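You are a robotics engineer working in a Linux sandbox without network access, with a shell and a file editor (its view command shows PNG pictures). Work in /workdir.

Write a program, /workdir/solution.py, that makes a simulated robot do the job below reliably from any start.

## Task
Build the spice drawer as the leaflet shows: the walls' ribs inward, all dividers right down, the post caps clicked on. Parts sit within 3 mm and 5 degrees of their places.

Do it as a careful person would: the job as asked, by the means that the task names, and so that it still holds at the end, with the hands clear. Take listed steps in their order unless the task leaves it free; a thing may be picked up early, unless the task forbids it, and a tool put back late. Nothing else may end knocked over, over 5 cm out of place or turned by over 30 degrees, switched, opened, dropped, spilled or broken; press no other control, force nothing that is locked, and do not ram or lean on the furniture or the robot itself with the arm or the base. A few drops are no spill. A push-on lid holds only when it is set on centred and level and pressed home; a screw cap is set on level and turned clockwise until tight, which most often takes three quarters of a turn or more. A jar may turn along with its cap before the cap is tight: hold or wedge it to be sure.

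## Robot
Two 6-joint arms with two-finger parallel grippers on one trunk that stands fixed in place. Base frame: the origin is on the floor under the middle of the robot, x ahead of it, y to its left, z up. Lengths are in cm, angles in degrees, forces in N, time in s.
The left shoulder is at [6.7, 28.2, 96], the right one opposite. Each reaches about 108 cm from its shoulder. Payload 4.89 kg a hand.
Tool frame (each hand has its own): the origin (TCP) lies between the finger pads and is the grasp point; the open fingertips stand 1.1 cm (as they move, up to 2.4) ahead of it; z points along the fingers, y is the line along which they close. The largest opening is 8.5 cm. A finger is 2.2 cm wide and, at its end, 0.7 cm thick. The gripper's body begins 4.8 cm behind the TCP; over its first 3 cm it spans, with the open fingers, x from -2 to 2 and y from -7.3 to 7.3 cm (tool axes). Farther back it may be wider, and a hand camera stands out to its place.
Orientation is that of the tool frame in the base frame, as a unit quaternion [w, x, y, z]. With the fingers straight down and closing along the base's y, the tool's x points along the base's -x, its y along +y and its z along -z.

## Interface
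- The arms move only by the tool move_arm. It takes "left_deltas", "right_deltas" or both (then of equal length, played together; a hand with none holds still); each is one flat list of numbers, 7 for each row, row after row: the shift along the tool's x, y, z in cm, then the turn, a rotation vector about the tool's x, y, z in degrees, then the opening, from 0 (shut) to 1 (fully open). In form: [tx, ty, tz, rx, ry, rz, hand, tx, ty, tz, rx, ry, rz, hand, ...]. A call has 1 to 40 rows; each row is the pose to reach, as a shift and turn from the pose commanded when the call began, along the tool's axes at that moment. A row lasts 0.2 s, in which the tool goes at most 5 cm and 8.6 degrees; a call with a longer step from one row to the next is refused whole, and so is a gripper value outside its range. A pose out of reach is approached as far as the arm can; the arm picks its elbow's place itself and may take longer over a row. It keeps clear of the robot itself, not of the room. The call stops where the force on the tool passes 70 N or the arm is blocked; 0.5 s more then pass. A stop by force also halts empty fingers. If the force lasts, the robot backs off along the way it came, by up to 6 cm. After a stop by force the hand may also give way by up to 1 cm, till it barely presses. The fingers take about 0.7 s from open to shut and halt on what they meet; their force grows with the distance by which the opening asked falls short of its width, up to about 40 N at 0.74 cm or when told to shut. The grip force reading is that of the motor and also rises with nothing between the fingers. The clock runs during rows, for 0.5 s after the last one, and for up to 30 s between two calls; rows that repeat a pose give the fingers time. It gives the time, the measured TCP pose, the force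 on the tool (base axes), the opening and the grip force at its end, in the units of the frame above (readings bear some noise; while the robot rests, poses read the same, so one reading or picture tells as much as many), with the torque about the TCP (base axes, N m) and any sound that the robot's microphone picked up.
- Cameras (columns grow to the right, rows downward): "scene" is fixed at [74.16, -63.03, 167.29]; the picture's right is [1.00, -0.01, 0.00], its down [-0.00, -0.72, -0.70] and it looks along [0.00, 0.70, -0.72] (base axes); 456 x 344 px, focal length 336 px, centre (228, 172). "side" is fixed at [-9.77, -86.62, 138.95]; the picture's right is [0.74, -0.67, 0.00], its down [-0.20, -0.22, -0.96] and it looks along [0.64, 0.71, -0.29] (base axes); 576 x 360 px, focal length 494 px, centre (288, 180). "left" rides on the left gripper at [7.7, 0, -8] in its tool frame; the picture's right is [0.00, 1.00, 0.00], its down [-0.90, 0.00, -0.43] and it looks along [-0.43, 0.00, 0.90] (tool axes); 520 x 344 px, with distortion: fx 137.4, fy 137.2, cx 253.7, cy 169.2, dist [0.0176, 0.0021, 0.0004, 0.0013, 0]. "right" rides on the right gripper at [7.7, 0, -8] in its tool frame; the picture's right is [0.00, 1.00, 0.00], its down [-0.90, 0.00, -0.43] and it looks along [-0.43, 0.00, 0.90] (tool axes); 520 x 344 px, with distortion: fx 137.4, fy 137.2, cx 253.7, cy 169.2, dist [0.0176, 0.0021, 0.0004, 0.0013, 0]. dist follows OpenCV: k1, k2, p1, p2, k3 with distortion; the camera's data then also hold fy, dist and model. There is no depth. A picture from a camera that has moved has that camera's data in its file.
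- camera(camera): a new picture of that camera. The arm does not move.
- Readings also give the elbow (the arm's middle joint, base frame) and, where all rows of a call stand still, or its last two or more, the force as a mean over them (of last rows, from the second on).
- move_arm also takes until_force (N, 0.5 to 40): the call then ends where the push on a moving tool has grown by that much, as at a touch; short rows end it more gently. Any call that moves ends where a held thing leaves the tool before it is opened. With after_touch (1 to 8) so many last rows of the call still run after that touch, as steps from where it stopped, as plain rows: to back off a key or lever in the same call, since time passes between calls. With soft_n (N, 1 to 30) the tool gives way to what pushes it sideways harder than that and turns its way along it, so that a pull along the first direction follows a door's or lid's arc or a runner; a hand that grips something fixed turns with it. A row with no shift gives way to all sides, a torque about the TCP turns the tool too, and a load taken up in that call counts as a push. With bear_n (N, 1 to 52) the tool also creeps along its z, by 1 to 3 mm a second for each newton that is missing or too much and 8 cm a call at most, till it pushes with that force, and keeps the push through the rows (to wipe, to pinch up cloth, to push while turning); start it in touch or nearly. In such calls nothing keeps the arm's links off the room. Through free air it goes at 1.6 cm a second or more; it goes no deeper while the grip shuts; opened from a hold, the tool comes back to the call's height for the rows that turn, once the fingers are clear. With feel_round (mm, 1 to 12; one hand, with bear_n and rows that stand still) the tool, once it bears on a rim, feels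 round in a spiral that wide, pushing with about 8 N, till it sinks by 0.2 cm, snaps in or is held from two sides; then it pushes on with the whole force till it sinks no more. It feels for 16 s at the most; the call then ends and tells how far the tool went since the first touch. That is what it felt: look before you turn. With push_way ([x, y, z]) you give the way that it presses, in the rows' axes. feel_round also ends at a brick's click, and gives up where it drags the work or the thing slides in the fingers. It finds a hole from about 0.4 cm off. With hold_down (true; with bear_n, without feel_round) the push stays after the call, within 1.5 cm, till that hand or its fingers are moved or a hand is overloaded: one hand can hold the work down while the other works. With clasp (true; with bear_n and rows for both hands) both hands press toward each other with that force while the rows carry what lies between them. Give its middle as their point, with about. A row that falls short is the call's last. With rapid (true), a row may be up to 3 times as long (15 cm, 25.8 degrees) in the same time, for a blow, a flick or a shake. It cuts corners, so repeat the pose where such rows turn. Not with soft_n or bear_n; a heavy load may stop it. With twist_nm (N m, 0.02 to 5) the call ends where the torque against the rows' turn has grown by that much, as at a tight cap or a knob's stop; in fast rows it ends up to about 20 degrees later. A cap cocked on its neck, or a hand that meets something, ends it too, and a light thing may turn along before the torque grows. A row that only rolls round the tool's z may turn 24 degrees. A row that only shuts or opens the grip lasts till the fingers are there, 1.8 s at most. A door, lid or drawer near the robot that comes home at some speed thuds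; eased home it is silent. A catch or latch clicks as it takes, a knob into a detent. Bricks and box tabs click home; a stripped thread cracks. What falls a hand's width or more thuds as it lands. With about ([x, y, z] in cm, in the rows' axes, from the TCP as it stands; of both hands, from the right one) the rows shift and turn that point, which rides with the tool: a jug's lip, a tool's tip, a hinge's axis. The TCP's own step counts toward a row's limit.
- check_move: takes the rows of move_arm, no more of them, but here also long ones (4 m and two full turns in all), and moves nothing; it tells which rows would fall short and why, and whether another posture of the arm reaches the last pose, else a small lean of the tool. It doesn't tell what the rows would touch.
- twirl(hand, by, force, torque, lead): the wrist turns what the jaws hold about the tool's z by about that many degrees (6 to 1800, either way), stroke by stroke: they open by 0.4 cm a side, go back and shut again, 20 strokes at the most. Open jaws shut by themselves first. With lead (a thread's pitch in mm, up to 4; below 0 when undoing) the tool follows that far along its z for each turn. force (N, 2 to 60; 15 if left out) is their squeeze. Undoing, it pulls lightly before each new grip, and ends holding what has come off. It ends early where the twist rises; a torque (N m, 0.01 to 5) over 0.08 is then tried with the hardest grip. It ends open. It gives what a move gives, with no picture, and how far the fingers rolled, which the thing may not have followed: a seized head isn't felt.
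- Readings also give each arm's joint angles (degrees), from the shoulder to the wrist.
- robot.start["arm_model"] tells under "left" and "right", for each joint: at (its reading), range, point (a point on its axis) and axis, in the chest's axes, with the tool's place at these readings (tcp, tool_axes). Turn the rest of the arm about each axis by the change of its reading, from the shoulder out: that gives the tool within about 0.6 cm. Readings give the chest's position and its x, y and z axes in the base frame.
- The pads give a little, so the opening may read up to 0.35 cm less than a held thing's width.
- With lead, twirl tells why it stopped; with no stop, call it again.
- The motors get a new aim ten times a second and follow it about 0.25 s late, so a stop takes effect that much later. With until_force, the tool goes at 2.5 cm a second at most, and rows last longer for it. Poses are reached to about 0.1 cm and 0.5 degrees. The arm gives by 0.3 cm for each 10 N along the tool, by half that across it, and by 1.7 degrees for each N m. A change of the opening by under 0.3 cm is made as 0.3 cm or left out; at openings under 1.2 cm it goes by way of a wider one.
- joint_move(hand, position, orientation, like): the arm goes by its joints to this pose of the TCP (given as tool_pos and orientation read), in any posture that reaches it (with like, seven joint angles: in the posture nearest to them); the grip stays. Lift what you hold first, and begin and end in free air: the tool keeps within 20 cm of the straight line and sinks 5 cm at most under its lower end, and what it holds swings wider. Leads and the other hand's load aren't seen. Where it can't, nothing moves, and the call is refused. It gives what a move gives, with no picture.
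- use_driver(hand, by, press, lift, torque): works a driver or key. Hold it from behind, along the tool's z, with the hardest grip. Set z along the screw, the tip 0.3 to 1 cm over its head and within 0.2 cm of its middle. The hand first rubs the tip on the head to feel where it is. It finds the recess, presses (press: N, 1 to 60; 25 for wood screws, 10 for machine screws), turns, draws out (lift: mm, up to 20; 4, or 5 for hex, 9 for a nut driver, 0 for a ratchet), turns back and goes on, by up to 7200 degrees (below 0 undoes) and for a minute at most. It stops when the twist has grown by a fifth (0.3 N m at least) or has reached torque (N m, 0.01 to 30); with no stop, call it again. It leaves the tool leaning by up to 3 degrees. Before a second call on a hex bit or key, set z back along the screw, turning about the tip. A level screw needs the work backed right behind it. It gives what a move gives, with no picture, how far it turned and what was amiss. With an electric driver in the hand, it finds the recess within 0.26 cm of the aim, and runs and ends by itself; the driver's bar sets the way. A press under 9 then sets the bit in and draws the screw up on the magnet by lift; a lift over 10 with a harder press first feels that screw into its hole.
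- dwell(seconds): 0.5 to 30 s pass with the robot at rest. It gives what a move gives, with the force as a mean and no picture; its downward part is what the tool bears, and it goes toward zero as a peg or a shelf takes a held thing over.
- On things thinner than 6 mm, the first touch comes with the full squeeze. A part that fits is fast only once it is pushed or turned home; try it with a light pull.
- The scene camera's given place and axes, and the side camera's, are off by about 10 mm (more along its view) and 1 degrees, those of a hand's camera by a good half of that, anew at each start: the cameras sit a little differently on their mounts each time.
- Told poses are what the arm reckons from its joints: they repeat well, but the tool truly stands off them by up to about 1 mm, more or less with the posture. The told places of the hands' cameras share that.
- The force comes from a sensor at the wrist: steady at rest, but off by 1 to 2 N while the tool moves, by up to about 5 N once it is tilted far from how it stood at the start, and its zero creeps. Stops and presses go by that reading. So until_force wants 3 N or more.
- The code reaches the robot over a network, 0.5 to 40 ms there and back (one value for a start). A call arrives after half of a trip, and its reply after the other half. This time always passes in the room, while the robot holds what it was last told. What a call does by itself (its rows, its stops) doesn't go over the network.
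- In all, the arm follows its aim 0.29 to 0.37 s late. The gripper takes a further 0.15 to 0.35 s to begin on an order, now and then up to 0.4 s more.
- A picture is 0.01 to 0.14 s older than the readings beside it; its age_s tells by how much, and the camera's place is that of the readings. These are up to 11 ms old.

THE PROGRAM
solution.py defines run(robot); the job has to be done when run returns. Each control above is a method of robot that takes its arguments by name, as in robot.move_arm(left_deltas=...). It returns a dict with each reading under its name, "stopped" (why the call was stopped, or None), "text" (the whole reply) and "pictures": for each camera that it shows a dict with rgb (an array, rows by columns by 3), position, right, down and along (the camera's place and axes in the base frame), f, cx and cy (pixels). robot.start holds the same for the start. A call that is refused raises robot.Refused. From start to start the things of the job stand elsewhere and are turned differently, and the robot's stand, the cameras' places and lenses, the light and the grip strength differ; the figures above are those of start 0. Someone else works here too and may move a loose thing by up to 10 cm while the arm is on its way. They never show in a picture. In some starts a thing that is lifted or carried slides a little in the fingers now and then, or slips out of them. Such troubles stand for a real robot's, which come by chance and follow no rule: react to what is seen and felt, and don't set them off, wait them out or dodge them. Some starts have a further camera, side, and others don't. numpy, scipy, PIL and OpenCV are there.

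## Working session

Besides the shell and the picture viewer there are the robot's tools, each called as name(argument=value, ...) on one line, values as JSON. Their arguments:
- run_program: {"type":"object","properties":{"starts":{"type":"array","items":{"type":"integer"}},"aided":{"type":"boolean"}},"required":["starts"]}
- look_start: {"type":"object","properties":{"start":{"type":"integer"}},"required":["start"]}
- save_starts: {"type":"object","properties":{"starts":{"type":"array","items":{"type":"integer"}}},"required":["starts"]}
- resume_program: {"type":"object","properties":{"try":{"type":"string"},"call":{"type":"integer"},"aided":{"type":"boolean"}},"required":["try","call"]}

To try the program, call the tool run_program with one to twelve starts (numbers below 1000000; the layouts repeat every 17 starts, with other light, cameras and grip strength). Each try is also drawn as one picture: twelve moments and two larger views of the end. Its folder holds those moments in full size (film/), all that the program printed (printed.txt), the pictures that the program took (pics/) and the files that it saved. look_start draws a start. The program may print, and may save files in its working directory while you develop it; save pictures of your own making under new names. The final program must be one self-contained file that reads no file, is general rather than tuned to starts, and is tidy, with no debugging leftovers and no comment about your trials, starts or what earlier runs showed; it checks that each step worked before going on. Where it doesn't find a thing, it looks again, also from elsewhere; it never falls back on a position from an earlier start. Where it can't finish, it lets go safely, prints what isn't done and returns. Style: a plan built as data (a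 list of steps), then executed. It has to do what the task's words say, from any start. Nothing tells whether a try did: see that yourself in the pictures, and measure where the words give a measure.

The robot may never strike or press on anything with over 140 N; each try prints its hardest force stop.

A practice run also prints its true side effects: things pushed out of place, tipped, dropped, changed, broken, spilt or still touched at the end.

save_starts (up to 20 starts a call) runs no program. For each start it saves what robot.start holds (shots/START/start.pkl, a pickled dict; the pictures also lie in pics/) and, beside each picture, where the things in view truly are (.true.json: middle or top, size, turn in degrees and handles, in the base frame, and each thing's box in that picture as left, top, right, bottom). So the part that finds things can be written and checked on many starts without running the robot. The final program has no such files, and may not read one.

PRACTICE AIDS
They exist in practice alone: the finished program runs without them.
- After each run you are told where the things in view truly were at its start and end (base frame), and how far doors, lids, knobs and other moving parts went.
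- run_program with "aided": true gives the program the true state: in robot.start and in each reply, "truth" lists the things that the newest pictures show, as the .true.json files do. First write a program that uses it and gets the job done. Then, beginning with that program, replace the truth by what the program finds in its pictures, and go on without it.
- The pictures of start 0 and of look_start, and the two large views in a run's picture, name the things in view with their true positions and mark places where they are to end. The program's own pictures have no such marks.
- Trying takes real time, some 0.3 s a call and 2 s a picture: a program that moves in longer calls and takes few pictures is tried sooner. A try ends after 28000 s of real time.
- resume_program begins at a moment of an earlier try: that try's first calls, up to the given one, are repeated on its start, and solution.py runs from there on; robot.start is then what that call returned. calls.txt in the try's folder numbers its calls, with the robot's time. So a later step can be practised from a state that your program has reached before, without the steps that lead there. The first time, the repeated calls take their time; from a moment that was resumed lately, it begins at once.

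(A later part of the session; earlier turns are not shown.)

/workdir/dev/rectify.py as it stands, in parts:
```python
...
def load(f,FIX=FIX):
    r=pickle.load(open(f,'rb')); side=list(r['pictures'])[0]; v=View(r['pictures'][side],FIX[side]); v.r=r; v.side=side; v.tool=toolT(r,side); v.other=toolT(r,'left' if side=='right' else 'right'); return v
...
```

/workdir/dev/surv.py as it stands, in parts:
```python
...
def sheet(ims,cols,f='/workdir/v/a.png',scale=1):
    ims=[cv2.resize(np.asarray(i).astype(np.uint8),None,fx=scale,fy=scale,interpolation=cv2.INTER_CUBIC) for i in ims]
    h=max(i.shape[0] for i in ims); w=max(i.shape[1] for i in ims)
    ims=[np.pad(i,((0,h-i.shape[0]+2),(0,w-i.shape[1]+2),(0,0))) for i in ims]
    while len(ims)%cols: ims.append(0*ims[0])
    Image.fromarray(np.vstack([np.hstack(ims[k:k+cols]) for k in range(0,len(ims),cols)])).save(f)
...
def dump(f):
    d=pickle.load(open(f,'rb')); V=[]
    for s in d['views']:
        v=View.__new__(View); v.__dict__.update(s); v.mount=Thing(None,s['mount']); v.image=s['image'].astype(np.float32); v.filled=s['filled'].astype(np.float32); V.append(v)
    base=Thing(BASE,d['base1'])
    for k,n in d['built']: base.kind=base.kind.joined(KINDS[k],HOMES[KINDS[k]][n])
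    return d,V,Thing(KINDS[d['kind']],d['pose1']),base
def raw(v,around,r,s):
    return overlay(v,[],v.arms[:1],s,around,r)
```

```bash
cd /workdir; cut -c1-260 runs/012_start2/log.txt | sed -n 1,40p; echo ...; grep -n "c41[0-9]\]" runs/012_start2/log.txt | head -3; wc -l runs/012_start2/log.txt
```

```text
[   0.0 c0] get_bearings
[  64.0 c46]  take_stock <20>
[  64.0 c46]   stock [] [('cross divider', [7.0, -21.5, -1.0, 0.2, 0.1, -0.0]), ('long divider', [7.0, 21.5, -1.2, 0.3, 0.1, 0.0]), ('cross divider', [7.0, -29.1, -1.0, -4.5, 0.0, -0.1]), ('cross divider', [7.0, -32.2, -1.0, 0.4, -0.1, 0.0]), ('long divider', 
[  64.0 c46] stage_caps
[  64.0 c46]  fetch cap@[95.15 13.81 91.  ] [-5.  5.  0.]
[  64.0 c46]   scheme cap@[95.15 13.81 91.  ] [-5.  5.  0.]
[  64.0 c46]    -> left x0.3 z0.6 t-18 rest None
[ 101.5 c50]   locate [ 0.05  0.06  0.   -0.   -0.   -0.  ] q 0.49 [23.07 38.  ]
[ 101.5 c50]   scheme cap@[95.2  13.86 91.  ] [-5.  5.  0.]
[ 101.5 c50]    -> left x0.4 z0.7 t-24 rest None
[ 101.5 c50]   take left cap@[95.2  13.86 91.  ] 4 [v,v]
[ 108.8 c53]    locate [-0.   -0.    0.   -0.01  0.01  0.  ] q 0.36 [ 1.47 38.  ]
[ 108.8 c53]    !! Lost a cap is not where it was
[ 108.8 c53] free_hands
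[ 179.2 c98] take_stock <20>
[ 179.2 c98]  stock [] [('cross divider', [7.0, -21.5, -1.0, 0.2, 0.0, -0.0]), ('long divider', [7.0, 21.5, -1.1, 0.2, 0.1, -0.1]), ('cross divider', [7.0, -29.1, -1.0, -4.7, 0.0, -0.1]), ('cross divider', [7.0, -32.2, -1.0, 0.6, -0.1, 0.0]), ('long divider', 
[ 179.2 c98] stage_caps
[ 179.2 c98]  fetch cap@[95.18 -8.87 91.  ] [-5. -5.  0.]
[ 179.2 c98]   scheme cap@[95.18 -8.87 91.  ] [-5. -5.  0.]
[ 179.2 c98]    -> right x-0.4 z0.7 t24 rest None
[ 193.1 c102]   locate [ 0.03  0.04  0.    0.   -0.    0.  ] q 0.50 [25.55 38.  ]
[ 193.1 c102]   scheme cap@[95.2  -8.83 91.  ] [-5. -5.  0.]
[ 193.1 c102]    -> right x-0.4 z0.7 t24 rest None
[ 193.1 c102]   take right cap@[95.2  -8.83 91.  ] 12 [v,v]
[ 202.1 c105]    locate [ 0.01 -0.01  0.    0.   -0.    0.  ] q 0.54 [24.42 40.  ]
[ 207.8 c108]    gap 2.75 39.4 F [0.7, 0.0, -0.6]
[ 209.6 c109]  leave right [-5. -5.  0.]
[ 209.6 c109]   hover right [-5. -5.  0.]
[ 229.9 c116]    measure 3 part [ 0.04 -0.05  0.04 -0.82  3.18  0.21] base [-0.01 -0.01 -0.03] q 0.46 0.84 rel [-5.03 -5.03  2.53]
[ 233.6 c118]   feel 4 left 0.35 F [-0.4, 0.3, 1.0] T [0.07, 0.02, 0.04] miss [0.   0.01 0.35]
[ 233.6 c118]   let_go right
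[ 238.4 c120]  fetch cap@[94.13  4.2  91.  ] [-5.  5.  0.]
[ 238.4 c120]   scheme cap@[94.13  4.2  91.  ] [-5.  5.  0.]
[ 238.4 c120]    -> left x0.4 z0.7 t-24 rest None
[ 250.2 c125]   locate [ 0.01  0.02  0.    0.   -0.   -0.  ] q 0.57 [27. 38.]
[ 250.2 c125]   scheme cap@[94.13  4.22 91.  ] [-5.  5.  0.]
[ 250.2 c125]    -> left x-0.4 z0.7 t24 rest None
[ 250.2 c125]   take left cap@[94.13  4.22 91.  ] 12 [v,v]
[ 257.2 c128]    locate [ 0.   -0.01 -0.    0.   -0.    0.  ] q 0.56 [26.44 48.  ]
[ 262.7 c131]    gap 2.75 39.8 F [-1.6, 1.0, 1.1]
...
211:[ 855.8 c411]    locate [ 0.02  0.06 -0.    0.    0.    0.  ] q 0.46 [22.87 37.  ]
212:[ 861.3 c414]    gap 2.75 39.4 F [-0.7, 1.1, 0.4]
213:[ 863.1 c415]  insert left [-12.  15.   7.]
520 runs/012_start2/log.txt
```

```bash
cd /workdir; awk '/install cap/{f=1} f' runs/012_start2/log.txt | cut -c1-330 | head -150
```

```text
[ 841.4 c404] install cap [0,1,2,3]
[ 841.4 c404]  fetch cap@[71.21 46.84 91.  ] [-12.  15.   7.]
[ 841.4 c404]   scheme cap@[71.21 46.84 91.  ] [-12.  15.   7.]
[ 841.4 c404]    -> left x0.0 z0.3 t-0 rest None
[ 851.0 c408]   locate [-0.02 -0.08  0.   -0.01  0.01  0.  ] q 0.42 [16.61 38.  ]
[ 851.0 c408]   scheme cap@[71.19 46.76 91.  ] [-12.  15.   7.]
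[ 851.0 c408]    -> left x0.0 z0.3 t-0 rest None
[ 851.0 c408]   take left cap@[71.19 46.76 91.  ] 8 [v,v]
[ 855.8 c411]    locate [ 0.02  0.06 -0.    0.    0.    0.  ] q 0.46 [22.87 37.  ]
[ 861.3 c414]    gap 2.75 39.4 F [-0.7, 1.1, 0.4]
[ 863.1 c415]  insert left [-12.  15.   7.]
[ 863.1 c415]   hover left [-12.  15.   7.]
[ 868.6 c416]    SOUND ['heard: thud']
[ 868.6 c416]    STOP stopped in row 25 (left hand): the held thing left the tool; the commanded pose is now the measured one
[ 868.6 c416]    !! Lost a cap slipped out of the left hand
[ 868.6 c416] free_hands
[ 942.2 c462] take_stock <20>
[ 942.2 c462]  stock [] [('cross divider', [7.0, -21.5, -1.0, 0.2, 0.1, -0.0]), ('long divider', [7.0, 21.4, -1.1, -0.5, 0.1, -0.0]), ('cross divider', [7.0, -29.1, -1.0, -4.4, 0.1, -0.1]), ('cross divider', [7.0, -32.3, -1.0, -0.4, -0.0, -0.1]), ('long divider', [7.0, 25.1, -1.1, 0.2, -0.0, 0.0]), ('cross divider', [7.0, -25.1,
[ 942.2 c462] install cap [0,1,2,3]
[ 942.2 c462]  fetch cap@[67.8  37.03 91.  ] [-12.  15.   7.]
[ 942.2 c462]   scheme cap@[67.8  37.03 91.  ] [-12.  15.   7.]
[ 942.2 c462]    -> left x0.0 z0.3 t-0 rest None
[ 953.5 c466]   locate [-0.07  0.08  0.    0.01  0.01 -0.01] q 0.50 [20.34 37.  ]
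[ 953.5 c466]   scheme cap@[67.73 37.11 91.  ] [-12.  15.   7.]
[ 953.5 c466]    -> left x0.0 z0.3 t-0 rest None
[ 953.5 c466]   take left cap@[67.73 37.11 91.  ] 8 [v,v]
[ 959.3 c469]    locate [ 0.04 -0.01  0.    0.01  0.01 -0.01] q 0.52 [23.38 37.  ]
[ 964.8 c472]    gap 2.73 39.4 F [0.0, 2.3, 0.8]
[ 966.6 c473]  insert left [-12.  15.   7.]
[ 966.6 c473]   hover left [-12.  15.   7.]
[ 982.2 c479]    measure 3 part [-0.05  0.02  0.05 -0.6   3.79  0.05] base [ 0.02 -0.    0.06] q 0.27 0.38 rel [-12.    15.     9.55]
[ 987.3 c481]   feel 8 left 0.60 F [-0.6, 2.4, 1.2] T [-0.31, -0.06, 0.07] miss [ 0.04 -0.01  0.6 ]
[ 989.6 c482]  SOUND ['heard: snap']
[ 991.2 c483]  press 35 sank 0.40
[ 991.2 c483]  let_go left
[1004.7 c490]  measure 3 part [ 0.13  0.04  0.15 -0.51  3.61 -0.59] base [-0.02 -0.    0.01] q 0.48 0.39 rel [-12.11  15.     7.13]
[1004.7 c490]  astray cap@[61.25 17.87 99.71] [-12.  15.   7.]
[1004.7 c490]   astray [0.2  0.21]
[1004.7 c490]  fetch cap@[ 70.9  -41.65  91.  ] [-12. -15.   7.]
[1004.7 c490]   scheme cap@[ 70.9  -41.65  91.  ] [-12. -15.   7.]
[1004.7 c490]    -> right x0.0 z0.3 t-0 rest None
[1014.4 c494]   locate [ 0.05 -0.03  0.   -0.01  0.01  0.  ] q 0.55 [22.96 39.  ]
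[1014.4 c494]   scheme cap@[ 70.95 -41.68  91.  ] [-12. -15.   7.]
[1014.4 c494]    -> right x0.0 z0.3 t-0 rest None
[1014.4 c494]   take right cap@[ 70.95 -41.68  91.  ] 8 [v,v]
[1024.3 c497]    locate [-0.01  0.    0.   -0.01  0.01  0.  ] q 0.54 [21.06 39.  ]
[1030.0 c500]    gap 2.8 39.7 F [-0.5, -1.1, -0.3]
[1031.8 c501]  insert right [-12. -15.   7.]
[1031.8 c501]   hover right [-12. -15.   7.]
[1044.2 c507]    measure 3 part [-0.21  0.02 -0.02  0.4   0.32 -0.43] base [-0.05 -0.07 -0.03] q 0.33 0.43 rel [-12.24 -15.01   9.46]
[1048.1 c509]   feel 8 left 1.06 F [-0.8, -0.3, -1.0] T [0.06, -0.1, -0.01] miss [-0.02 -0.02  1.06]
[1051.3 c511]   feel 8 left 1.04 F [-0.9, 0.2, 0.1] T [-0.04, -0.08, 0.0] miss [-0.01 -0.01  1.04]
[1054.4 c513]   feel 8 left 1.05 F [-1.5, -0.3, -0.3] T [0.07, -0.18, 0.0] miss [-0.05  0.01  1.05]
[1057.6 c515]   feel 8 left 1.02 F [-0.7, 0.2, -1.4] T [-0.01, -0.1, -0.01] miss [-0.01  0.04  1.02]
[1060.8 c517]   feel 8 left 0.89 F [-1.1, -0.1, -0.4] T [0.02, -0.13, -0.01] miss [-0.02 -0.01  0.89]
[1064.0 c519]   feel 8 left 1.03 F [-0.9, -0.7, 0.2] T [0.11, -0.07, 0.0] miss [-0.04 -0.02  1.03]
[1067.5 c521]   feel 8 left 0.51 F [-0.4, -0.8, 1.0] T [0.16, -0.02, 0.01] miss [-0.01  0.03  0.51]
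[1069.8 c522]  SOUND ['heard: snap']
[1071.4 c523]  press 35 sank 0.28
[1071.4 c523]  let_go right
[1085.9 c530]  measure 3 part [-0.16  0.04  0.1  -1.33 -3.22 -0.01] base [ 0.01  0.01 -0.09] q 0.40 0.43 rel [-12.14 -15.08   7.09]
[1085.9 c530]  astray cap@[ 61.16 -12.25  99.64] [-12. -15.   7.]
[1085.9 c530]   astray [0.23 0.17]
[1085.9 c530]  fetch cap@[68.43  7.8  92.47] [12. 15.  7.]
[1085.9 c530]   scheme cap@[68.43  7.8  92.47] [12. 15.  7.]
[1085.9 c530]    -> left x0.1 z0.4 t-6 rest None
[1097.6 c534]   locate [ 0.08 -0.02  0.   -0.01  0.01  0.  ] q 0.42 [19.37 36.  ]
[1097.6 c534]   scheme cap@[68.47  7.88 92.47] [12. 15.  7.]
[1097.6 c534]    -> left x0.1 z0.4 t-6 rest None
[1097.6 c534]   take left cap@[68.47  7.88 92.47] 7 [v,v]
[1100.9 c536]    locate [-0.01  0.    0.   -0.    0.   -0.  ] q 0.49 [24.24 36.  ]
[1106.4 c539]    gap 2.75 40.0 F [-0.9, 2.8, 1.2]
[1108.2 c540]  insert left [12. 15.  7.]
[1108.2 c540]   hover left [12. 15.  7.]
[1110.3 c541]    STOP stopped in row 8 (left hand): the held thing left the tool; the commanded pose is now the measured one
[1110.3 c541]    !! Lost a cap slipped out of the left hand
[1110.3 c541] free_hands
[1184.5 c587] take_stock <20>
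[1184.5 c587]  stock [] [('cross divider', [7.0, -21.5, -1.0, 0.3, 0.2, -0.1]), ('long divider', [7.0, 21.4, -1.1, -0.8, 0.1, 0.0]), ('cross divider', [7.0, -28.7, -1.0, 0.0, 0.0, -0.1]), ('cross divider', [7.0, -32.3, -1.0, -0.7, 0.1, -0.1]), ('long divider', [7.0, 25.1, -1.1, 0.7, 0.1, 0.0]), ('cross divider', [7.0, -25.1, -1.
[1184.5 c587] install cap [0,1,2,3]
[1184.5 c587]  fetch cap@[82.36  8.2  92.6 ] [12. 15.  7.]
[1184.5 c587]   scheme cap@[82.36  8.2  92.6 ] [12. 15.  7.]
[1184.5 c587]    -> left x0.1 z0.4 t-6 rest None
[1195.9 c591]   locate [ 0.04  0.13  0.    0.    0.   -0.  ] q 0.36 [12.01 38.  ]
[1195.9 c591]   scheme cap@[82.4   8.33 92.6 ] [12. 15.  7.]
[1195.9 c591]    -> left x0.1 z0.4 t-6 rest None
[1195.9 c591]   take left cap@[82.4   8.33 92.6 ] 7 [v,v]
[1201.4 c594]    locate [-0.02 -0.06  0.   -0.01  0.01  0.  ] q 0.44 [23.92 38.  ]
[1207.1 c597]    gap 2.8 39.8 F [-0.3, 2.6, -0.7]
[1208.9 c598]  insert left [12. 15.  7.]
[1208.9 c598]   hover left [12. 15.  7.]
[1218.5 c604]    measure 3 part [-0.22 -0.04  0.33 -0.03 -3.74 -0.  ] base [-0.08 -0.02  0.09] q 0.29 0.38 rel [11.92 14.99  9.84]
[1223.0 c606]   feel 8 left 1.60 F [-0.3, 2.4, 0.3] T [-0.35, 0.01, 0.01] miss [-0.01  0.    1.6 ]
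[1226.2 c608]   feel 8 left 1.60 F [-0.7, 2.4, 0.0] T [-0.35, -0.06, 0.04] miss [ 0.02 -0.04  1.6 ]
[1229.3 c610]   feel 8 left 1.63 F [-0.3, 2.3, 0.7] T [-0.33, 0.03, 0.03] miss [ 0.02 -0.01  1.63]
[1232.5 c612]   feel 8 left 1.59 F [-0.9, 2.5, 0.4] T [-0.35, -0.06, 0.02] miss [ 0.06 -0.01  1.59]
[1235.8 c614]   feel 8 left 1.60 F [-0.8, 3.2, 1.1] T [-0.47, -0.04, 0.03] miss [0.04 0.01 1.6 ]
[1238.9 c616]   feel 8 left 1.59 F [-0.3, 2.7, 0.4] T [-0.4, 0.03, 0.03] miss [-0.02 -0.01  1.59]
[1242.1 c618]   feel 8 left 1.61 F [0.4, 2.5, 1.7] T [-0.34, -0.01, 0.04] miss [-0.03 -0.01  1.61]
[1243.8 c619]   hover left [12. 15.  7.]
[1250.4 c625]    measure 3 part [ 0.13 -0.01 -0.08  0.52  0.03 -0.43] base [ 0.06 -0.02  0.2 ] q 0.31 0.40 rel [12.08 14.95  9.3 ]
[1254.4 c627]   feel 8 left 1.46 F [-0.5, 2.5, 0.5] T [-0.38, -0.02, 0.02] miss [0.05 0.04 1.46]
[1257.7 c629]   feel 8 left 1.44 F [-1.0, 2.0, -0.2] T [-0.32, -0.09, 0.04] miss [-0.03  0.04  1.44]
[1260.9 c631]   feel 8 left 1.47 F [-1.0, 2.5, -0.8] T [-0.36, -0.13, 0.03] miss [-0.06  0.07  1.47]
[1264.1 c633]   feel 8 left 1.43 F [-0.9, 2.8, 1.5] T [-0.35, -0.09, 0.03] miss [-0.   -0.01  1.43]
[1267.4 c635]   feel 8 left 1.44 F [0.2, 2.5, 0.0] T [-0.37, 0.09, 0.03] miss [-0.03 -0.03  1.44]
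[1270.6 c637]   feel 8 left 1.43 F [-0.3, 2.9, -0.2] T [-0.43, -0.06, 0.01] miss [-0.02  0.07  1.43]
[1273.8 c639]   feel 8 left 1.44 F [-0.1, 2.7, -0.6] T [-0.4, -0.03, 0.02] miss [0.03 0.03 1.44]
[1275.6 c640]   hover left [12. 15.  7.]
[1281.9 c646]    measure 3 part [ 0.21  0.01 -0.21  0.8  -3.14  0.23] base [-0.02  0.01 -0.12] q 0.26 0.38 rel [12.24 14.99  9.22]
[1286.8 c648]   feel 8 left 1.23 F [-1.3, 2.5, 0.6] T [-0.39, -0.15, 0.05] miss [0.02 0.07 1.23]
[1289.9 c650]   feel 8 left 1.20 F [0.1, 2.0, 0.7] T [-0.32, 0.04, 0.05] miss [-0.01  0.02  1.2 ]
[1293.2 c652]   feel 8 left 1.21 F [-1.0, 2.7, 0.2] T [-0.41, -0.07, 0.04] miss [0.03 0.01 1.21]
[1296.3 c654]   feel 8 left 1.21 F [-0.2, 3.6, 0.7] T [-0.49, 0.03, 0.04] miss [-0.    0.03  1.21]
[1299.5 c656]   feel 8 left 1.19 F [-0.3, 2.7, 1.0] T [-0.4, 0.02, 0.06] miss [-0.   -0.    1.19]
[1302.7 c658]   feel 8 left 1.19 F [-0.7, 1.6, -0.2] T [-0.26, -0.03, 0.04] miss [0.04 0.02 1.19]
[1305.9 c660]   feel 8 left 1.19 F [-0.6, 2.7, 0.3] T [-0.39, -0.05, 0.03] miss [-0.05 -0.04  1.19]
[1307.8 c661]   !! Trouble a cap does not go in
[1307.8 c661] free_hands
[1307.8 c661]  put_aside left
[1311.2 c662]   leave left [-9.  42.  -1.6]
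[1311.2 c662]    hover left [-9.  42.  -1.6]
[1320.9 c668]     measure 3 part [-0.26  0.04  0.24  0.32 -1.27 -0.43] base [0.06 0.02 0.  ] q 0.37 0.43 rel [-9.09 41.72  1.2 ]
[1324.7 c670]    feel 4 left 0.58 F [-0.5, 2.3, 0.3] T [-0.33, -0.03, 0.05] miss [0.05 0.04 0.58]
[1324.7 c670]    let_go left
[1402.0 c717] take_stock <20>
[1402.0 c717]  stock [] [('cross divider', [7.0, -21.5, -1.0, 0.2, -0.1, 0.0]), ('long divider', [7.0, 21.5, -1.1, -0.1, 0.1, -0.1]), ('cross divider', [7.0, -28.7, -1.0, -0.5, -0.1, -0.1]), ('cross divider', [7.0, -32.3, -1.0, -0.8, -0.1, -0.1]), ('long divider', [7.0, 25.0, -1.1, -0.4, 0.1, -0.2]), ('cross divider', [7.0, -25.
[1402.0 c717] install cap [0,1,2,3]
[1402.0 c717]  fetch cap@[64.31 45.04 91.01] [12. 15.  7.]
[1402.0 c717]   scheme cap@[64.31 45.04 91.01] [12. 15.  7.]
[1402.0 c717]    -> left x0.1 z0.4 t-6 rest None
[1411.8 c721]   locate [-0.12 -0.18  0.    0.01  0.01 -0.01] q 0.39 [18.99 38.  ]
[1411.8 c721]   scheme cap@[64.46 44.87 91.01] [12. 15.  7.]
[1411.8 c721]    -> left x0.1 z0.4 t-6 rest None
[1411.8 c721]   take left cap@[64.46 44.87 91.01] 7 [v,v]
[1417.0 c724]    locate [ 0.01  0.    0.   -0.   -0.    0.  ] q 0.44 [20.89 38.  ]
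[1422.5 c727]    gap 2.8 39.9 F [-0.3, 2.7, -0.3]
[1424.3 c728]  insert left [12. 15.  7.]
[1424.3 c728]   hover left [12. 15.  7.]
[1435.4 c734]    measure 3 part [ 0.01  0.08 -0.01 -0.72 -1.91 -0.  ] base [-0.03 -0.01  0.05] q 0.33 0.39 rel [11.97 14.99  9.61]
[1439.8 c736]   feel 8 left 1.32 F [-1.3, 2.8, 0.7] T [-0.39, -0.13, 0.01] miss [-0.04 -0.02  1.32]
[1443.1 c738]   feel 8 left 1.31 F [-1.5, 1.6, 0.8] T [-0.23, -0.15, 0.04] miss [ 0.05 -0.01  1.31]
[1446.3 c740]   feel 8 left 1.30 F [-1.8, 2.4, 0.2] T [-0.35, -0.19, 0.03] miss [0.07 0.02 1.3 ]
[1449.5 c742]   feel 8 left 1.31 F [-1.8, 2.5, 0.7] T [-0.35, -0.19, 0.02] miss [0.01 0.   1.31]
[1452.6 c744]   feel 8 left 1.30 F [-1.7, 2.6, 0.6] T [-0.34, -0.17, 0.04] miss [ 0.04 -0.01  1.3 ]
[1455.8 c746]   feel 8 left 1.29 F [-1.0, 2.4, 0.1] T [-0.36, -0.07, 0.0] miss [-0.02  0.    1.29]
[1459.0 c748]   feel 8 left 1.30 F [-0.8, 2.6, 1.2] T [-0.37, -0.04, 0.01] miss [-0.02  0.04  1.3 ]
[1460.8 c749]   hover left [12. 15.  7.]
[1467.7 c755]    measure 3 part [-0.03  0.12  0.23 -0.93  0.32  0.06] base [ 0.02 -0.02  0.03] q 0.31 0.36 rel [11.91 15.02  9.7 ]
[1471.9 c757]   feel 8 left 1.51 F [-1.2, 2.8, 0.7] T [-0.41, -0.12, 0.0] miss [ 0.06 -0.    1.51]
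```

```bash
cd /workdir; cat dev/surv.py dev/load.py; ls runs/012_start2/pics | head; ls runs/012_start2/pics | wc -l; ls runs/012_start2/ | head -50; sed -n 585,600p runs/012_start2/calls.txt | cut -c1-150
```

```text
import os
def survey(n):
    f=sorted(glob.glob(f'/workdir/runs/0*_start{n}/survey.pkl'))[0]; return pickle.load(open(f,'rb'))
LAY=[1,2,3,4,7,8,9,11,12,13,14,15,16]
def sheet(ims,cols,f='/workdir/v/a.png',scale=1):
    ims=[cv2.resize(np.asarray(i).astype(np.uint8),None,fx=scale,fy=scale,interpolation=cv2.INTER_CUBIC) for i in ims]
    h=max(i.shape[0] for i in ims); w=max(i.shape[1] for i in ims)
    ims=[np.pad(i,((0,h-i.shape[0]+2),(0,w-i.shape[1]+2),(0,0))) for i in ims]
    while len(ims)%cols: ims.append(0*ims[0])
    Image.fromarray(np.vstack([np.hstack(ims[k:k+cols]) for k in range(0,len(ims),cols)])).save(f)
class Dummy:
    start=pickle.load(open('/workdir/shots/0/start.pkl','rb'))
def views_of(d):
    arms=[Arm(Dummy,'left'),Arm(Dummy,'right')]; V=[]
    for s in d['shots']:
        bx=np.concatenate([np.concatenate([a.skeleton(a.posture(T)[0])[1],T@hand_boxes(g)]) for a,T,g in zip(arms,s['poses'],s['gaps'])])
        v=View(s['pic'],arms[s['arm']=='right'],bx); v.tag=s['tag']; v.arm=s['arm']; V.append(v)
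    return arms,V
NONE=np.zeros((0,4,4))
def overlay(v,parts,others=NONE,s=2,around=None,r=60):
    im=np.clip(v.image,0,255).astype(np.uint8); o=np.zeros(2)
    if around is not None:
        c=v.project(np.array([around]))[0]; o=np.round(c-r); im=cv2.warpAffine(im,np.float32([[1,0,-o[0]],[0,1,-o[1]]]),(2*r,2*r))
    im=cv2.resize(im,None,fx=s,fy=s,interpolation=cv2.INTER_CUBIC)
    solids=np.concatenate([others,*(p.boxes for p in parts)])
    for p in parts:
        P,off,sure,_=sightings(p,v,solids,1.5)
        if len(P):
          for u,g in zip(v.project(P),sure*np.exp(-(off/.9)**2)):
            cv2.circle(im,tuple(int(round(a)) for a in (u-o+.5)*s-.5),1,(0,255,0) if g>.25 else (255,0,0),-1)
    return im
def calibrated(n):
    cal=pickle.load(open('/workdir/v/cal.pkl','rb')); d=survey(n); arms,V=views_of(d)
    for a,m in zip(arms,cal[n][0]):
        a.mount.pose=m; vs=[v for v in V if v.mount is a.mount]; b=Thing(BASE,cal[n][1])
        refine({b:(2,2,.04,.01,.01,3),a.mount:(.7,)*6},vs,NONE,(2,1.5))
        for v in vs: v.told=cal[n][1]@np.linalg.inv(b.pose)@v.told
    return d,[v for v in V if v.tag!='park'],Thing(BASE,cal[n][1])
def truth_err(p,d):
    name={'post':'corner post','cap':'post cap'}.get(p.kind.name,p.kind.name)
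    c=spot(p.pose@{POST:shift(z=3.35),LONG_WALL:shift(0,.35,3.5),SHORT_WALL:shift(0,.35,3.5)}.get(p.kind,shift(z=p.kind.height/2)))
    e=[c-t['centre'] for t in d['truth'] if t['name']==name]; return min(e,key=length)
KINDS={k.name:k for k in HOMES}
def dump(f):
    d=pickle.load(open(f,'rb')); V=[]
    for s in d['views']:
        v=View.__new__(View); v.__dict__.update(s); v.mount=Thing(None,s['mount']); v.image=s['image'].astype(np.float32); v.filled=s['filled'].astype(np.float32); V.append(v)
    base=Thing(BASE,d['base1'])
    for k,n in d['built']: base.kind=base.kind.joined(KINDS[k],HOMES[KINDS[k]][n])
    return d,V,Thing(KINDS[d['kind']],d['pose1']),base
def raw(v,around,r,s):
    return overlay(v,[],v.arms[:1],s,around,r)
import glob,sys,pickle,time,json
import numpy as np
from PIL import Image
np.set_printoptions(precision=2,suppress=True,linewidth=170)
for _f in sorted(glob.glob('/workdir/src/*.py')): exec(compile(open(_f).read(),_f,'exec'))
000_left.json
000_left.png
000_right.json
000_right.png
000_scene.json
000_scene.png
000_side.json
000_side.png
002_left.json
002_left.png
724
calls.txt
film
film.png
log.txt
m0116.pkl
m0139.pkl
m0160.pkl
m0171.pkl
m0187.pkl
m0198.pkl
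m0215.pkl
m0226.pkl
m0242.pkl
m0253.pkl
m0270.pkl
m0281.pkl
m0307.pkl
m0328.pkl
m0339.pkl
m0356.pkl
m0367.pkl
m0384.pkl
m0395.pkl
m0479.pkl
m0490.pkl
m0507.pkl
m0530.pkl
m0604.pkl
m0625.pkl
m0646.pkl
m0668.pkl
m0734.pkl
m0755.pkl
m0776.pkl
m0799.pkl
m0866.pkl
m0887.pkl
m0908.pkl
m0931.pkl
m0998.pkl
m1019.pkl
m1040.pkl
m1063.pkl
m1131.pkl
m1153.pkl
m1174.pkl
m1198.pkl
pics
printed.txt
solution.py
585 1179.8 s move_arm
586 1179.8 s camera
587 1184.5 s move_arm
588 1192.4 s move_arm
589 1192.4 s camera
590 1195.9 s move_arm
591 1195.9 s camera
592 1198.4 s move_arm
593 1201.4 s move_arm
594 1201.4 s camera
595 1203.1 s move_arm
596 1205.3 s move_arm
597 1207.1 s move_arm
598 1208.9 s move_arm
599 1212.3 s move_arm
600 1212.3 s camera
```

```bash
cd /workdir; export OMP_NUM_THREADS=1 OPENBLAS_NUM_THREADS=1; ls runs/012_start2/pics | grep -E "^(53[0-9]|59[0-9]|60[0-4])_.*png" | tr '\n' ' '; cat > dev/t_tmp.py <<'E'
exec(open('/workdir/dev/load.py').read()); exec(open('/workdir/dev/surv.py').read())
ims=[]
for f in ['m0479','m0507','m0604','m0668']:
    d,V,p,b=dump(f'/workdir/runs/012_start2/{f}.pkl')
    for v in V: ims.append(raw(v,p.middle,30,6))
sheet(ims,3)
E
python dev/t_tmp.py
```

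```text
536_left.png 537_right.png 599_left.png 601_left.png 603_left.png 
```

View /workdir/v/a.png

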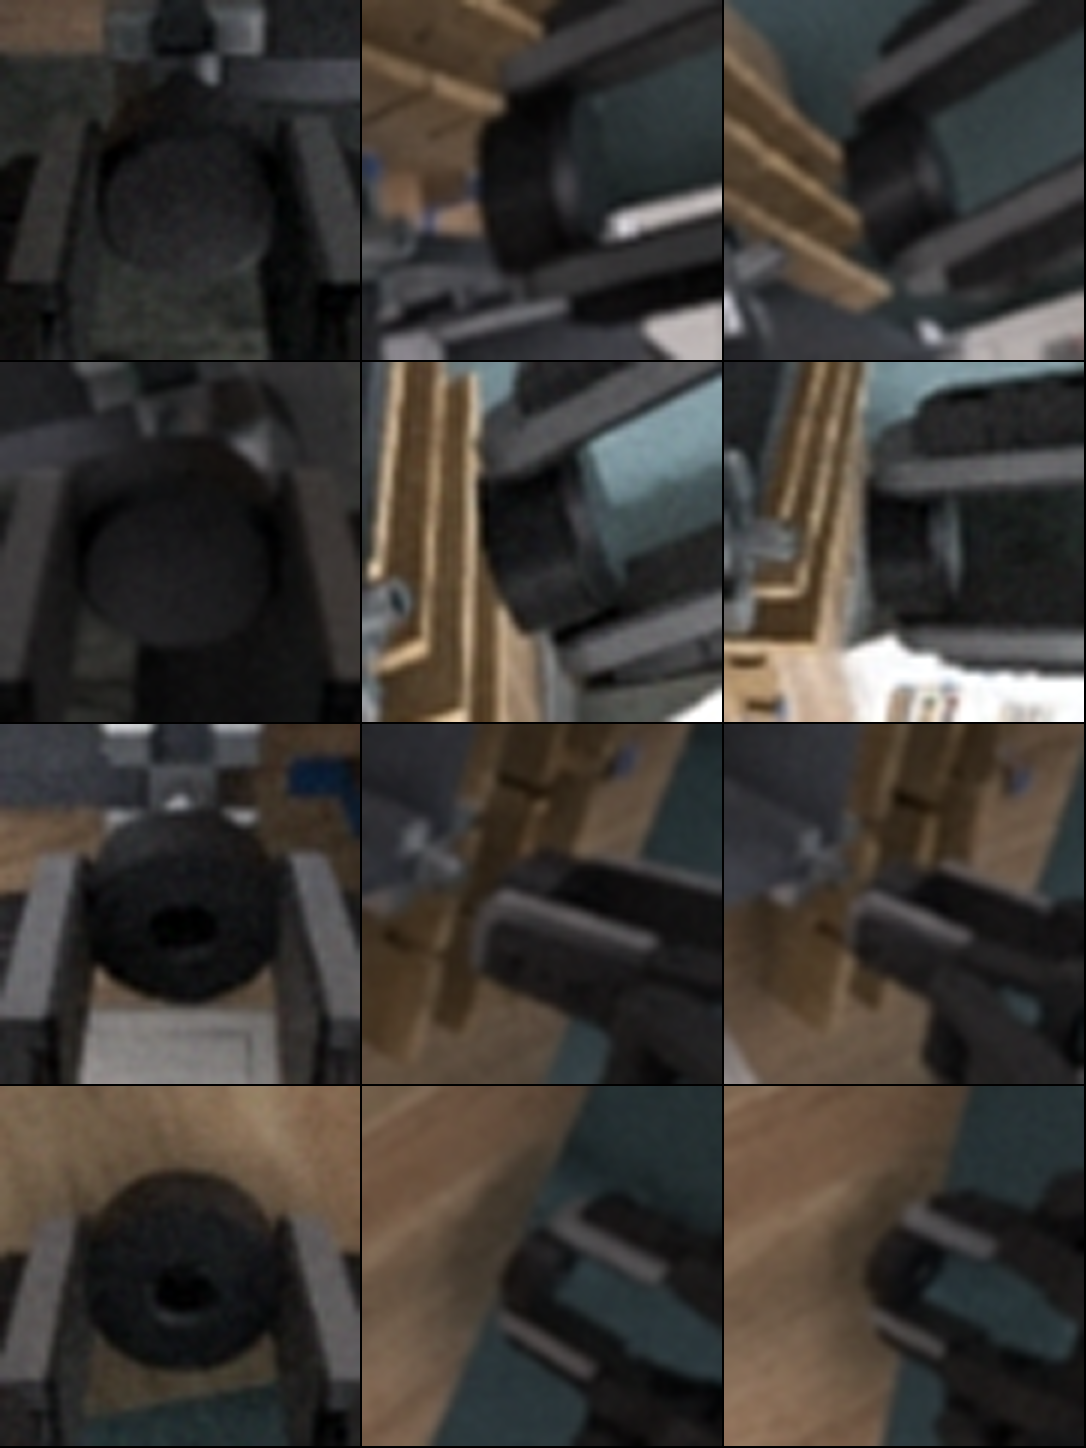

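```bash
cd /workdir; for s in 0 1 7 9 12 13 14; do echo "== $s"; grep -n -E "STOP|!!|thud|tamp" runs/012_start$s/log.txt | cut -c1-170 | head -24; grep -c snap runs/012_start$s/log.txt; done
```

```text
== 0
144:[ 546.9 c267]    !! Trouble the grip on a long wall does not suit its place
265:[1117.5 c537]    !! Lost a cap is not where it was
306:[1310.0 c639]  !! Lost a cap is not in its place
328:[1440.1 c711]  tamp cap@[85.21 22.76 99.21] [12. 15.  7.]
331:[1463.5 c718]   tamp height -3.23
341:[1482.6 c727]    !! Lost the left hand met something on its way in
355:[1579.6 c781]    !! Lost the left hand met something on its way in
369:[1672.3 c833]    !! Lost the left hand met something on its way in
383:[1764.2 c885]    !! Lost the left hand met something on its way in
397:[1859.3 c937]    !! Lost the left hand met something on its way in
2
== 1
59:[ 281.0 c135]   !! Lost a post is not where it was
302:[1244.7 c596]    STOP stopped in row 8 (right hand): the held thing left the tool; the commanded pose is now the measured one
303:[1244.7 c596]    !! Lost a cap slipped out of the right hand
409:[1638.8 c796]    STOP stopped in row 7 (right hand): the held thing left the tool; the commanded pose is now the measured one
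410:[1638.8 c796]    !! Lost a cross divider slipped out of the right hand
412:[1638.8 c796]  !! NoWay the right arm has no free way
414:[1638.8 c796]  !! NoWay the right arm has no free way
4
== 7
113:[ 425.3 c213]    STOP stopped in row 6 (left hand): the held thing left the tool; the commanded pose is now the measured one
114:[ 425.3 c213]    !! Lost a long wall slipped out of the left hand
136:[ 566.2 c287]  tamp long wall@[70.29  8.17 92.71] [-12.   0.   0.]
143:[ 594.9 c299]   tamp height -0.13
189:[ 755.5 c369]    STOP stopped in row 4 (right hand): the held thing left the tool; the commanded pose is now the measured one
190:[ 755.5 c369]    !! Lost a short wall slipped out of the right hand
306:[1217.8 c593]  tamp cap@[90.33 -7.22 99.76] [ 12. -15.   7.]
311:[1238.7 c600]   tamp height -0.06
4
== 9
108:[ 442.2 c207]    STOP stopped in row 5 (left hand): the held thing left the tool; the commanded pose is now the measured one
109:[ 442.2 c207]    !! Lost a post slipped out of the left hand
190:[ 798.3 c373]    STOP stopped in row 3 (right hand): the held thing left the tool; the commanded pose is now the measured one
191:[ 798.3 c373]    !! Trouble the right arm was held up
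226:[ 986.1 c478]    !! Lost a short wall is not where it was gripped
4
== 12
30:[ 160.7 c77]    STOP stopped in row 17 (left hand): the held thing left the tool; the commanded pose is now the measured one
31:[ 160.7 c77]    !! Lost a cap slipped out of the left hand
375:[1395.1 c659]    STOP stopped in row 6 (right hand): the held thing left the tool; the commanded pose is now the measured one
376:[1395.1 c659]    !! Lost a cross divider slipped out of the right hand
4
== 13
4
== 14
4
```

```bash
cd /workdir; awk -F'[]c]' '{split($0,a," c"); n=a[2]+0; if (n>=225 && n<=345) print}' runs/012_start0/log.txt | cut -c1-200 | head -70
```

```text
[ 466.3 c226]  measure 3 part [-0.05  0.07 -0.13 -0.06 -0.02 -0.14] base [ 0.04 -0.01 -0.05] q 0.40 0.40 rel [-11.97   0.05  -0.11]
[ 466.3 c226]  astray long wall@[65.28  7.88 92.49] [-12.   0.   0.]
[ 466.3 c226]   astray [ 0.08 -0.1 ]
[ 466.3 c226] slide 10
[ 474.2 c231]  gap 0.8 40.1 F [0.1, 0.7, 0.3]
[ 483.1 c235] install long wall [1]
[ 483.1 c235]  fetch long wall@[84.23 40.1  91.55] [12.  0.  0.]
[ 483.1 c235]   scheme long wall@[84.23 40.1  91.55] [12.  0.  0.]
[ 483.1 c235]    -> left x0.0 z4.1 t8 rest None
[ 490.1 c239]   locate [-0.02 -0.01 -0.   -0.25 -0.06  0.07] q 0.49 [107.12 202.  ]
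[ 490.1 c239]   scheme long wall@[84.21 40.08 91.54] [12.  0.  0.]
[ 490.1 c239]    -> left x0.0 z4.1 t8 rest None
[ 490.1 c239]   take left long wall@[84.21 40.08 91.54] 46 [v,v]
[ 493.5 c241]    locate [-0.    0.   -0.    0.05  0.01 -0.  ] q 0.48 [ 52.01 113.  ]
[ 499.4 c244]    gap 0.8 40.0 F [-1.1, 0.7, 0.7]
[ 501.5 c245]  insert left [12.  0.  0.]
[ 501.5 c245]   hover left [12.  0.  0.]
[ 518.0 c252]    measure 3 part [ 0.16  0.06 -0.02 -0.34 -0.04 -0.15] base [-0.02 -0.03 -0.16] q 0.43 0.42 rel [11.99  0.14  8.93]
[ 523.9 c254]   feel 8 left 3.67 F [-0.6, 1.2, 1.2] T [-0.47, -0.01, -0.03] miss [0.07 0.03 3.67]
[ 527.1 c256]   feel 8 left 3.66 F [-0.4, 0.8, 0.9] T [-0.34, -0.04, 0.01] miss [0.11 0.06 3.66]
[ 530.3 c258]   feel 8 left 3.69 F [-0.1, 1.3, 0.7] T [-0.45, 0.0, 0.01] miss [ 0.03 -0.02  3.69]
[ 533.5 c260]   feel 8 left 3.66 F [0.2, 0.9, 0.5] T [-0.37, -0.01, -0.01] miss [ 0.05 -0.01  3.66]
[ 536.8 c262]   feel 8 left 3.65 F [0.1, 0.6, 0.6] T [-0.11, 0.03, -0.01] miss [0.02 0.05 3.65]
[ 540.0 c264]   feel 8 left 3.63 F [0.1, 0.9, 0.6] T [-0.14, 0.0, -0.01] miss [0.02 0.05 3.63]
[ 543.2 c266]   feel 8 left 3.70 F [-0.4, 1.4, 0.8] T [-0.48, -0.01, 0.0] miss [0.03 0.03 3.7 ]
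[ 546.9 c267]   hover left [12.  0.  0.]
[ 546.9 c267]    !! Trouble the grip on a long wall does not suit its place
[ 546.9 c267] free_hands
[ 546.9 c267]  put_aside left
[ 550.4 c268]   leave left [0. 0. 0.]
[ 550.4 c268]    hover left [0. 0. 0.]
[ 572.4 c275]     measure 3 part [-0.02  0.14  0.92  2.62  3.16 -0.14] base [-0.01  0.03  0.12] q 0.21 0.38 rel [ 0.25 -0.16  3.6 ]
[ 583.3 c281]     measure 3 part [-0.62 -0.32 -0.8  -2.68  6.8   0.2 ] base [-0.01 -0.02  0.06] q 0.43 0.37 rel [-0.41  0.69  1.68]
[ 593.0 c287]     measure 3 part [-0.01 -0.15  0.02 -1.45 -0.21 -0.03] base [ 0.04 -0.04 -0.06] q 0.39 0.37 rel [-0.28  0.15  2.33]
[ 596.9 c289]    feel 4 left 0.29 F [0.6, 0.4, 0.6] T [-0.14, 0.09, 0.02] miss [0.04 0.07 0.28]
[ 596.9 c289]    let_go left
[ 679.5 c338] take_stock <20>
[ 679.5 c338]  stock [] [('long divider', [7.0, 25.1, -1.1, 0.2, 0.1, -0.0]), ('long divider', [7.0, 21.5, -1.1, 0.4, 0.2, -0.1]), ('cross divider', [7.0, -32.3, -1.0, -0.1, 0.1, -0.0]), ('cross divid
[ 679.5 c338] install long wall [1]
[ 679.5 c338]  fetch long wall@[71.9   7.93 92.5 ] [12.  0.  0.]
[ 679.5 c338]   scheme long wall@[71.9   7.93 92.5 ] [12.  0.  0.]
[ 679.5 c338]    -> left x0.0 z4.1 t24 rest None
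[ 693.8 c342]   locate [ 0.   -0.02  0.03  0.04  0.12 -0.09] q 0.55 [124.16 225.  ]
[ 693.8 c342]   scheme long wall@[71.87  7.93 92.53] [12.  0.  0.]
[ 693.8 c342]    -> left x0.0 z4.1 t24 rest None
[ 693.8 c342]   take left long wall@[71.87  7.93 92.53] 224 [v,v]
[ 699.5 c345]    locate [-0.    0.04  0.03  0.11  0.    0.06] q 0.53 [151.86 256.  ]
```

```bash
cd /workdir; export OMP_NUM_THREADS=1 OPENBLAS_NUM_THREADS=1; cat > dev/t_tmp.py <<'E'
exec(open('/workdir/dev/load.py').read()); exec(open('/workdir/dev/surv.py').read())
ims=[]
for f in ['m0252','m0275']:
    d,V,p,b=dump(f'/workdir/runs/012_start0/{f}.pkl')
    for t in d['truth'] or []:
        if t['name'] in('corner post','long wall'): print(f,{k:v for k,v in t.items() if k in('name','centre','size','turn','yaw','turn_deg')})
    for v in V: ims.append(np.clip(v.image,0,255))
sheet(ims,2,scale=1.5)
E
python dev/t_tmp.py; sed -n 250,270p runs/012_start0/calls.txt
```

```text
m0252 {'name': 'corner post', 'centre': [59.8, -6.9, 95.9], 'size': [2.8, 2.8, 9.1], 'yaw': -90.0}
m0252 {'name': 'corner post', 'centre': [83.9, -7.0, 95.9], 'size': [2.8, 2.8, 9.1], 'yaw': -90.0}
m0252 {'name': 'corner post', 'centre': [59.9, 23.1, 95.9], 'size': [2.8, 2.8, 9.1], 'yaw': -91.0}
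m0252 {'name': 'corner post', 'centre': [84.0, 23.0, 95.9], 'size': [2.8, 2.8, 9.1], 'yaw': 0.0}
m0252 {'name': 'long wall', 'centre': [83.5, 8.0, 105.0], 'size': [28.6, 1.5, 7.0], 'yaw': 90.0}
m0252 {'name': 'long wall', 'centre': [60.2, 8.0, 96.1], 'size': [28.6, 1.5, 7.0], 'yaw': -90.0}
m0275 {'name': 'corner post', 'centre': [59.8, -6.9, 95.9], 'size': [2.8, 2.8, 9.1], 'yaw': -90.0}
m0275 {'name': 'corner post', 'centre': [83.9, -7.0, 95.9], 'size': [2.8, 2.8, 9.1], 'yaw': -91.0}
m0275 {'name': 'corner post', 'centre': [59.9, 23.1, 95.9], 'size': [2.8, 2.8, 9.1], 'yaw': -91.0}
m0275 {'name': 'corner post', 'centre': [85.0, 23.9, 96.6], 'size': [2.8, 2.8, 9.1], 'yaw': -2.0}
m0275 {'name': 'long wall', 'centre': [72.1, 8.1, 98.8], 'size': [28.6, 1.5, 7.0], 'yaw': -89.0}
m0275 {'name': 'long wall', 'centre': [60.2, 8.0, 96.1], 'size': [28.6, 1.5, 7.0], 'yaw': -90.0}
250 515.5 s camera
251 518.0 s move_arm
252 518.1 s camera
253 520.2 s move_arm
254 523.9 s move_arm
255 525.5 s move_arm
256 527.1 s move_arm
257 528.8 s move_arm
258 530.3 s move_arm
259 532.0 s move_arm
260 533.5 s move_arm
261 535.2 s move_arm
262 536.8 s move_arm
263 538.4 s move_arm
264 540.0 s move_arm
265 541.6 s move_arm
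266 543.2 s move_arm
267 546.9 s move_arm
268 550.4 s move_arm
269 554.5 s move_arm
270 562.6 s move_arm
```

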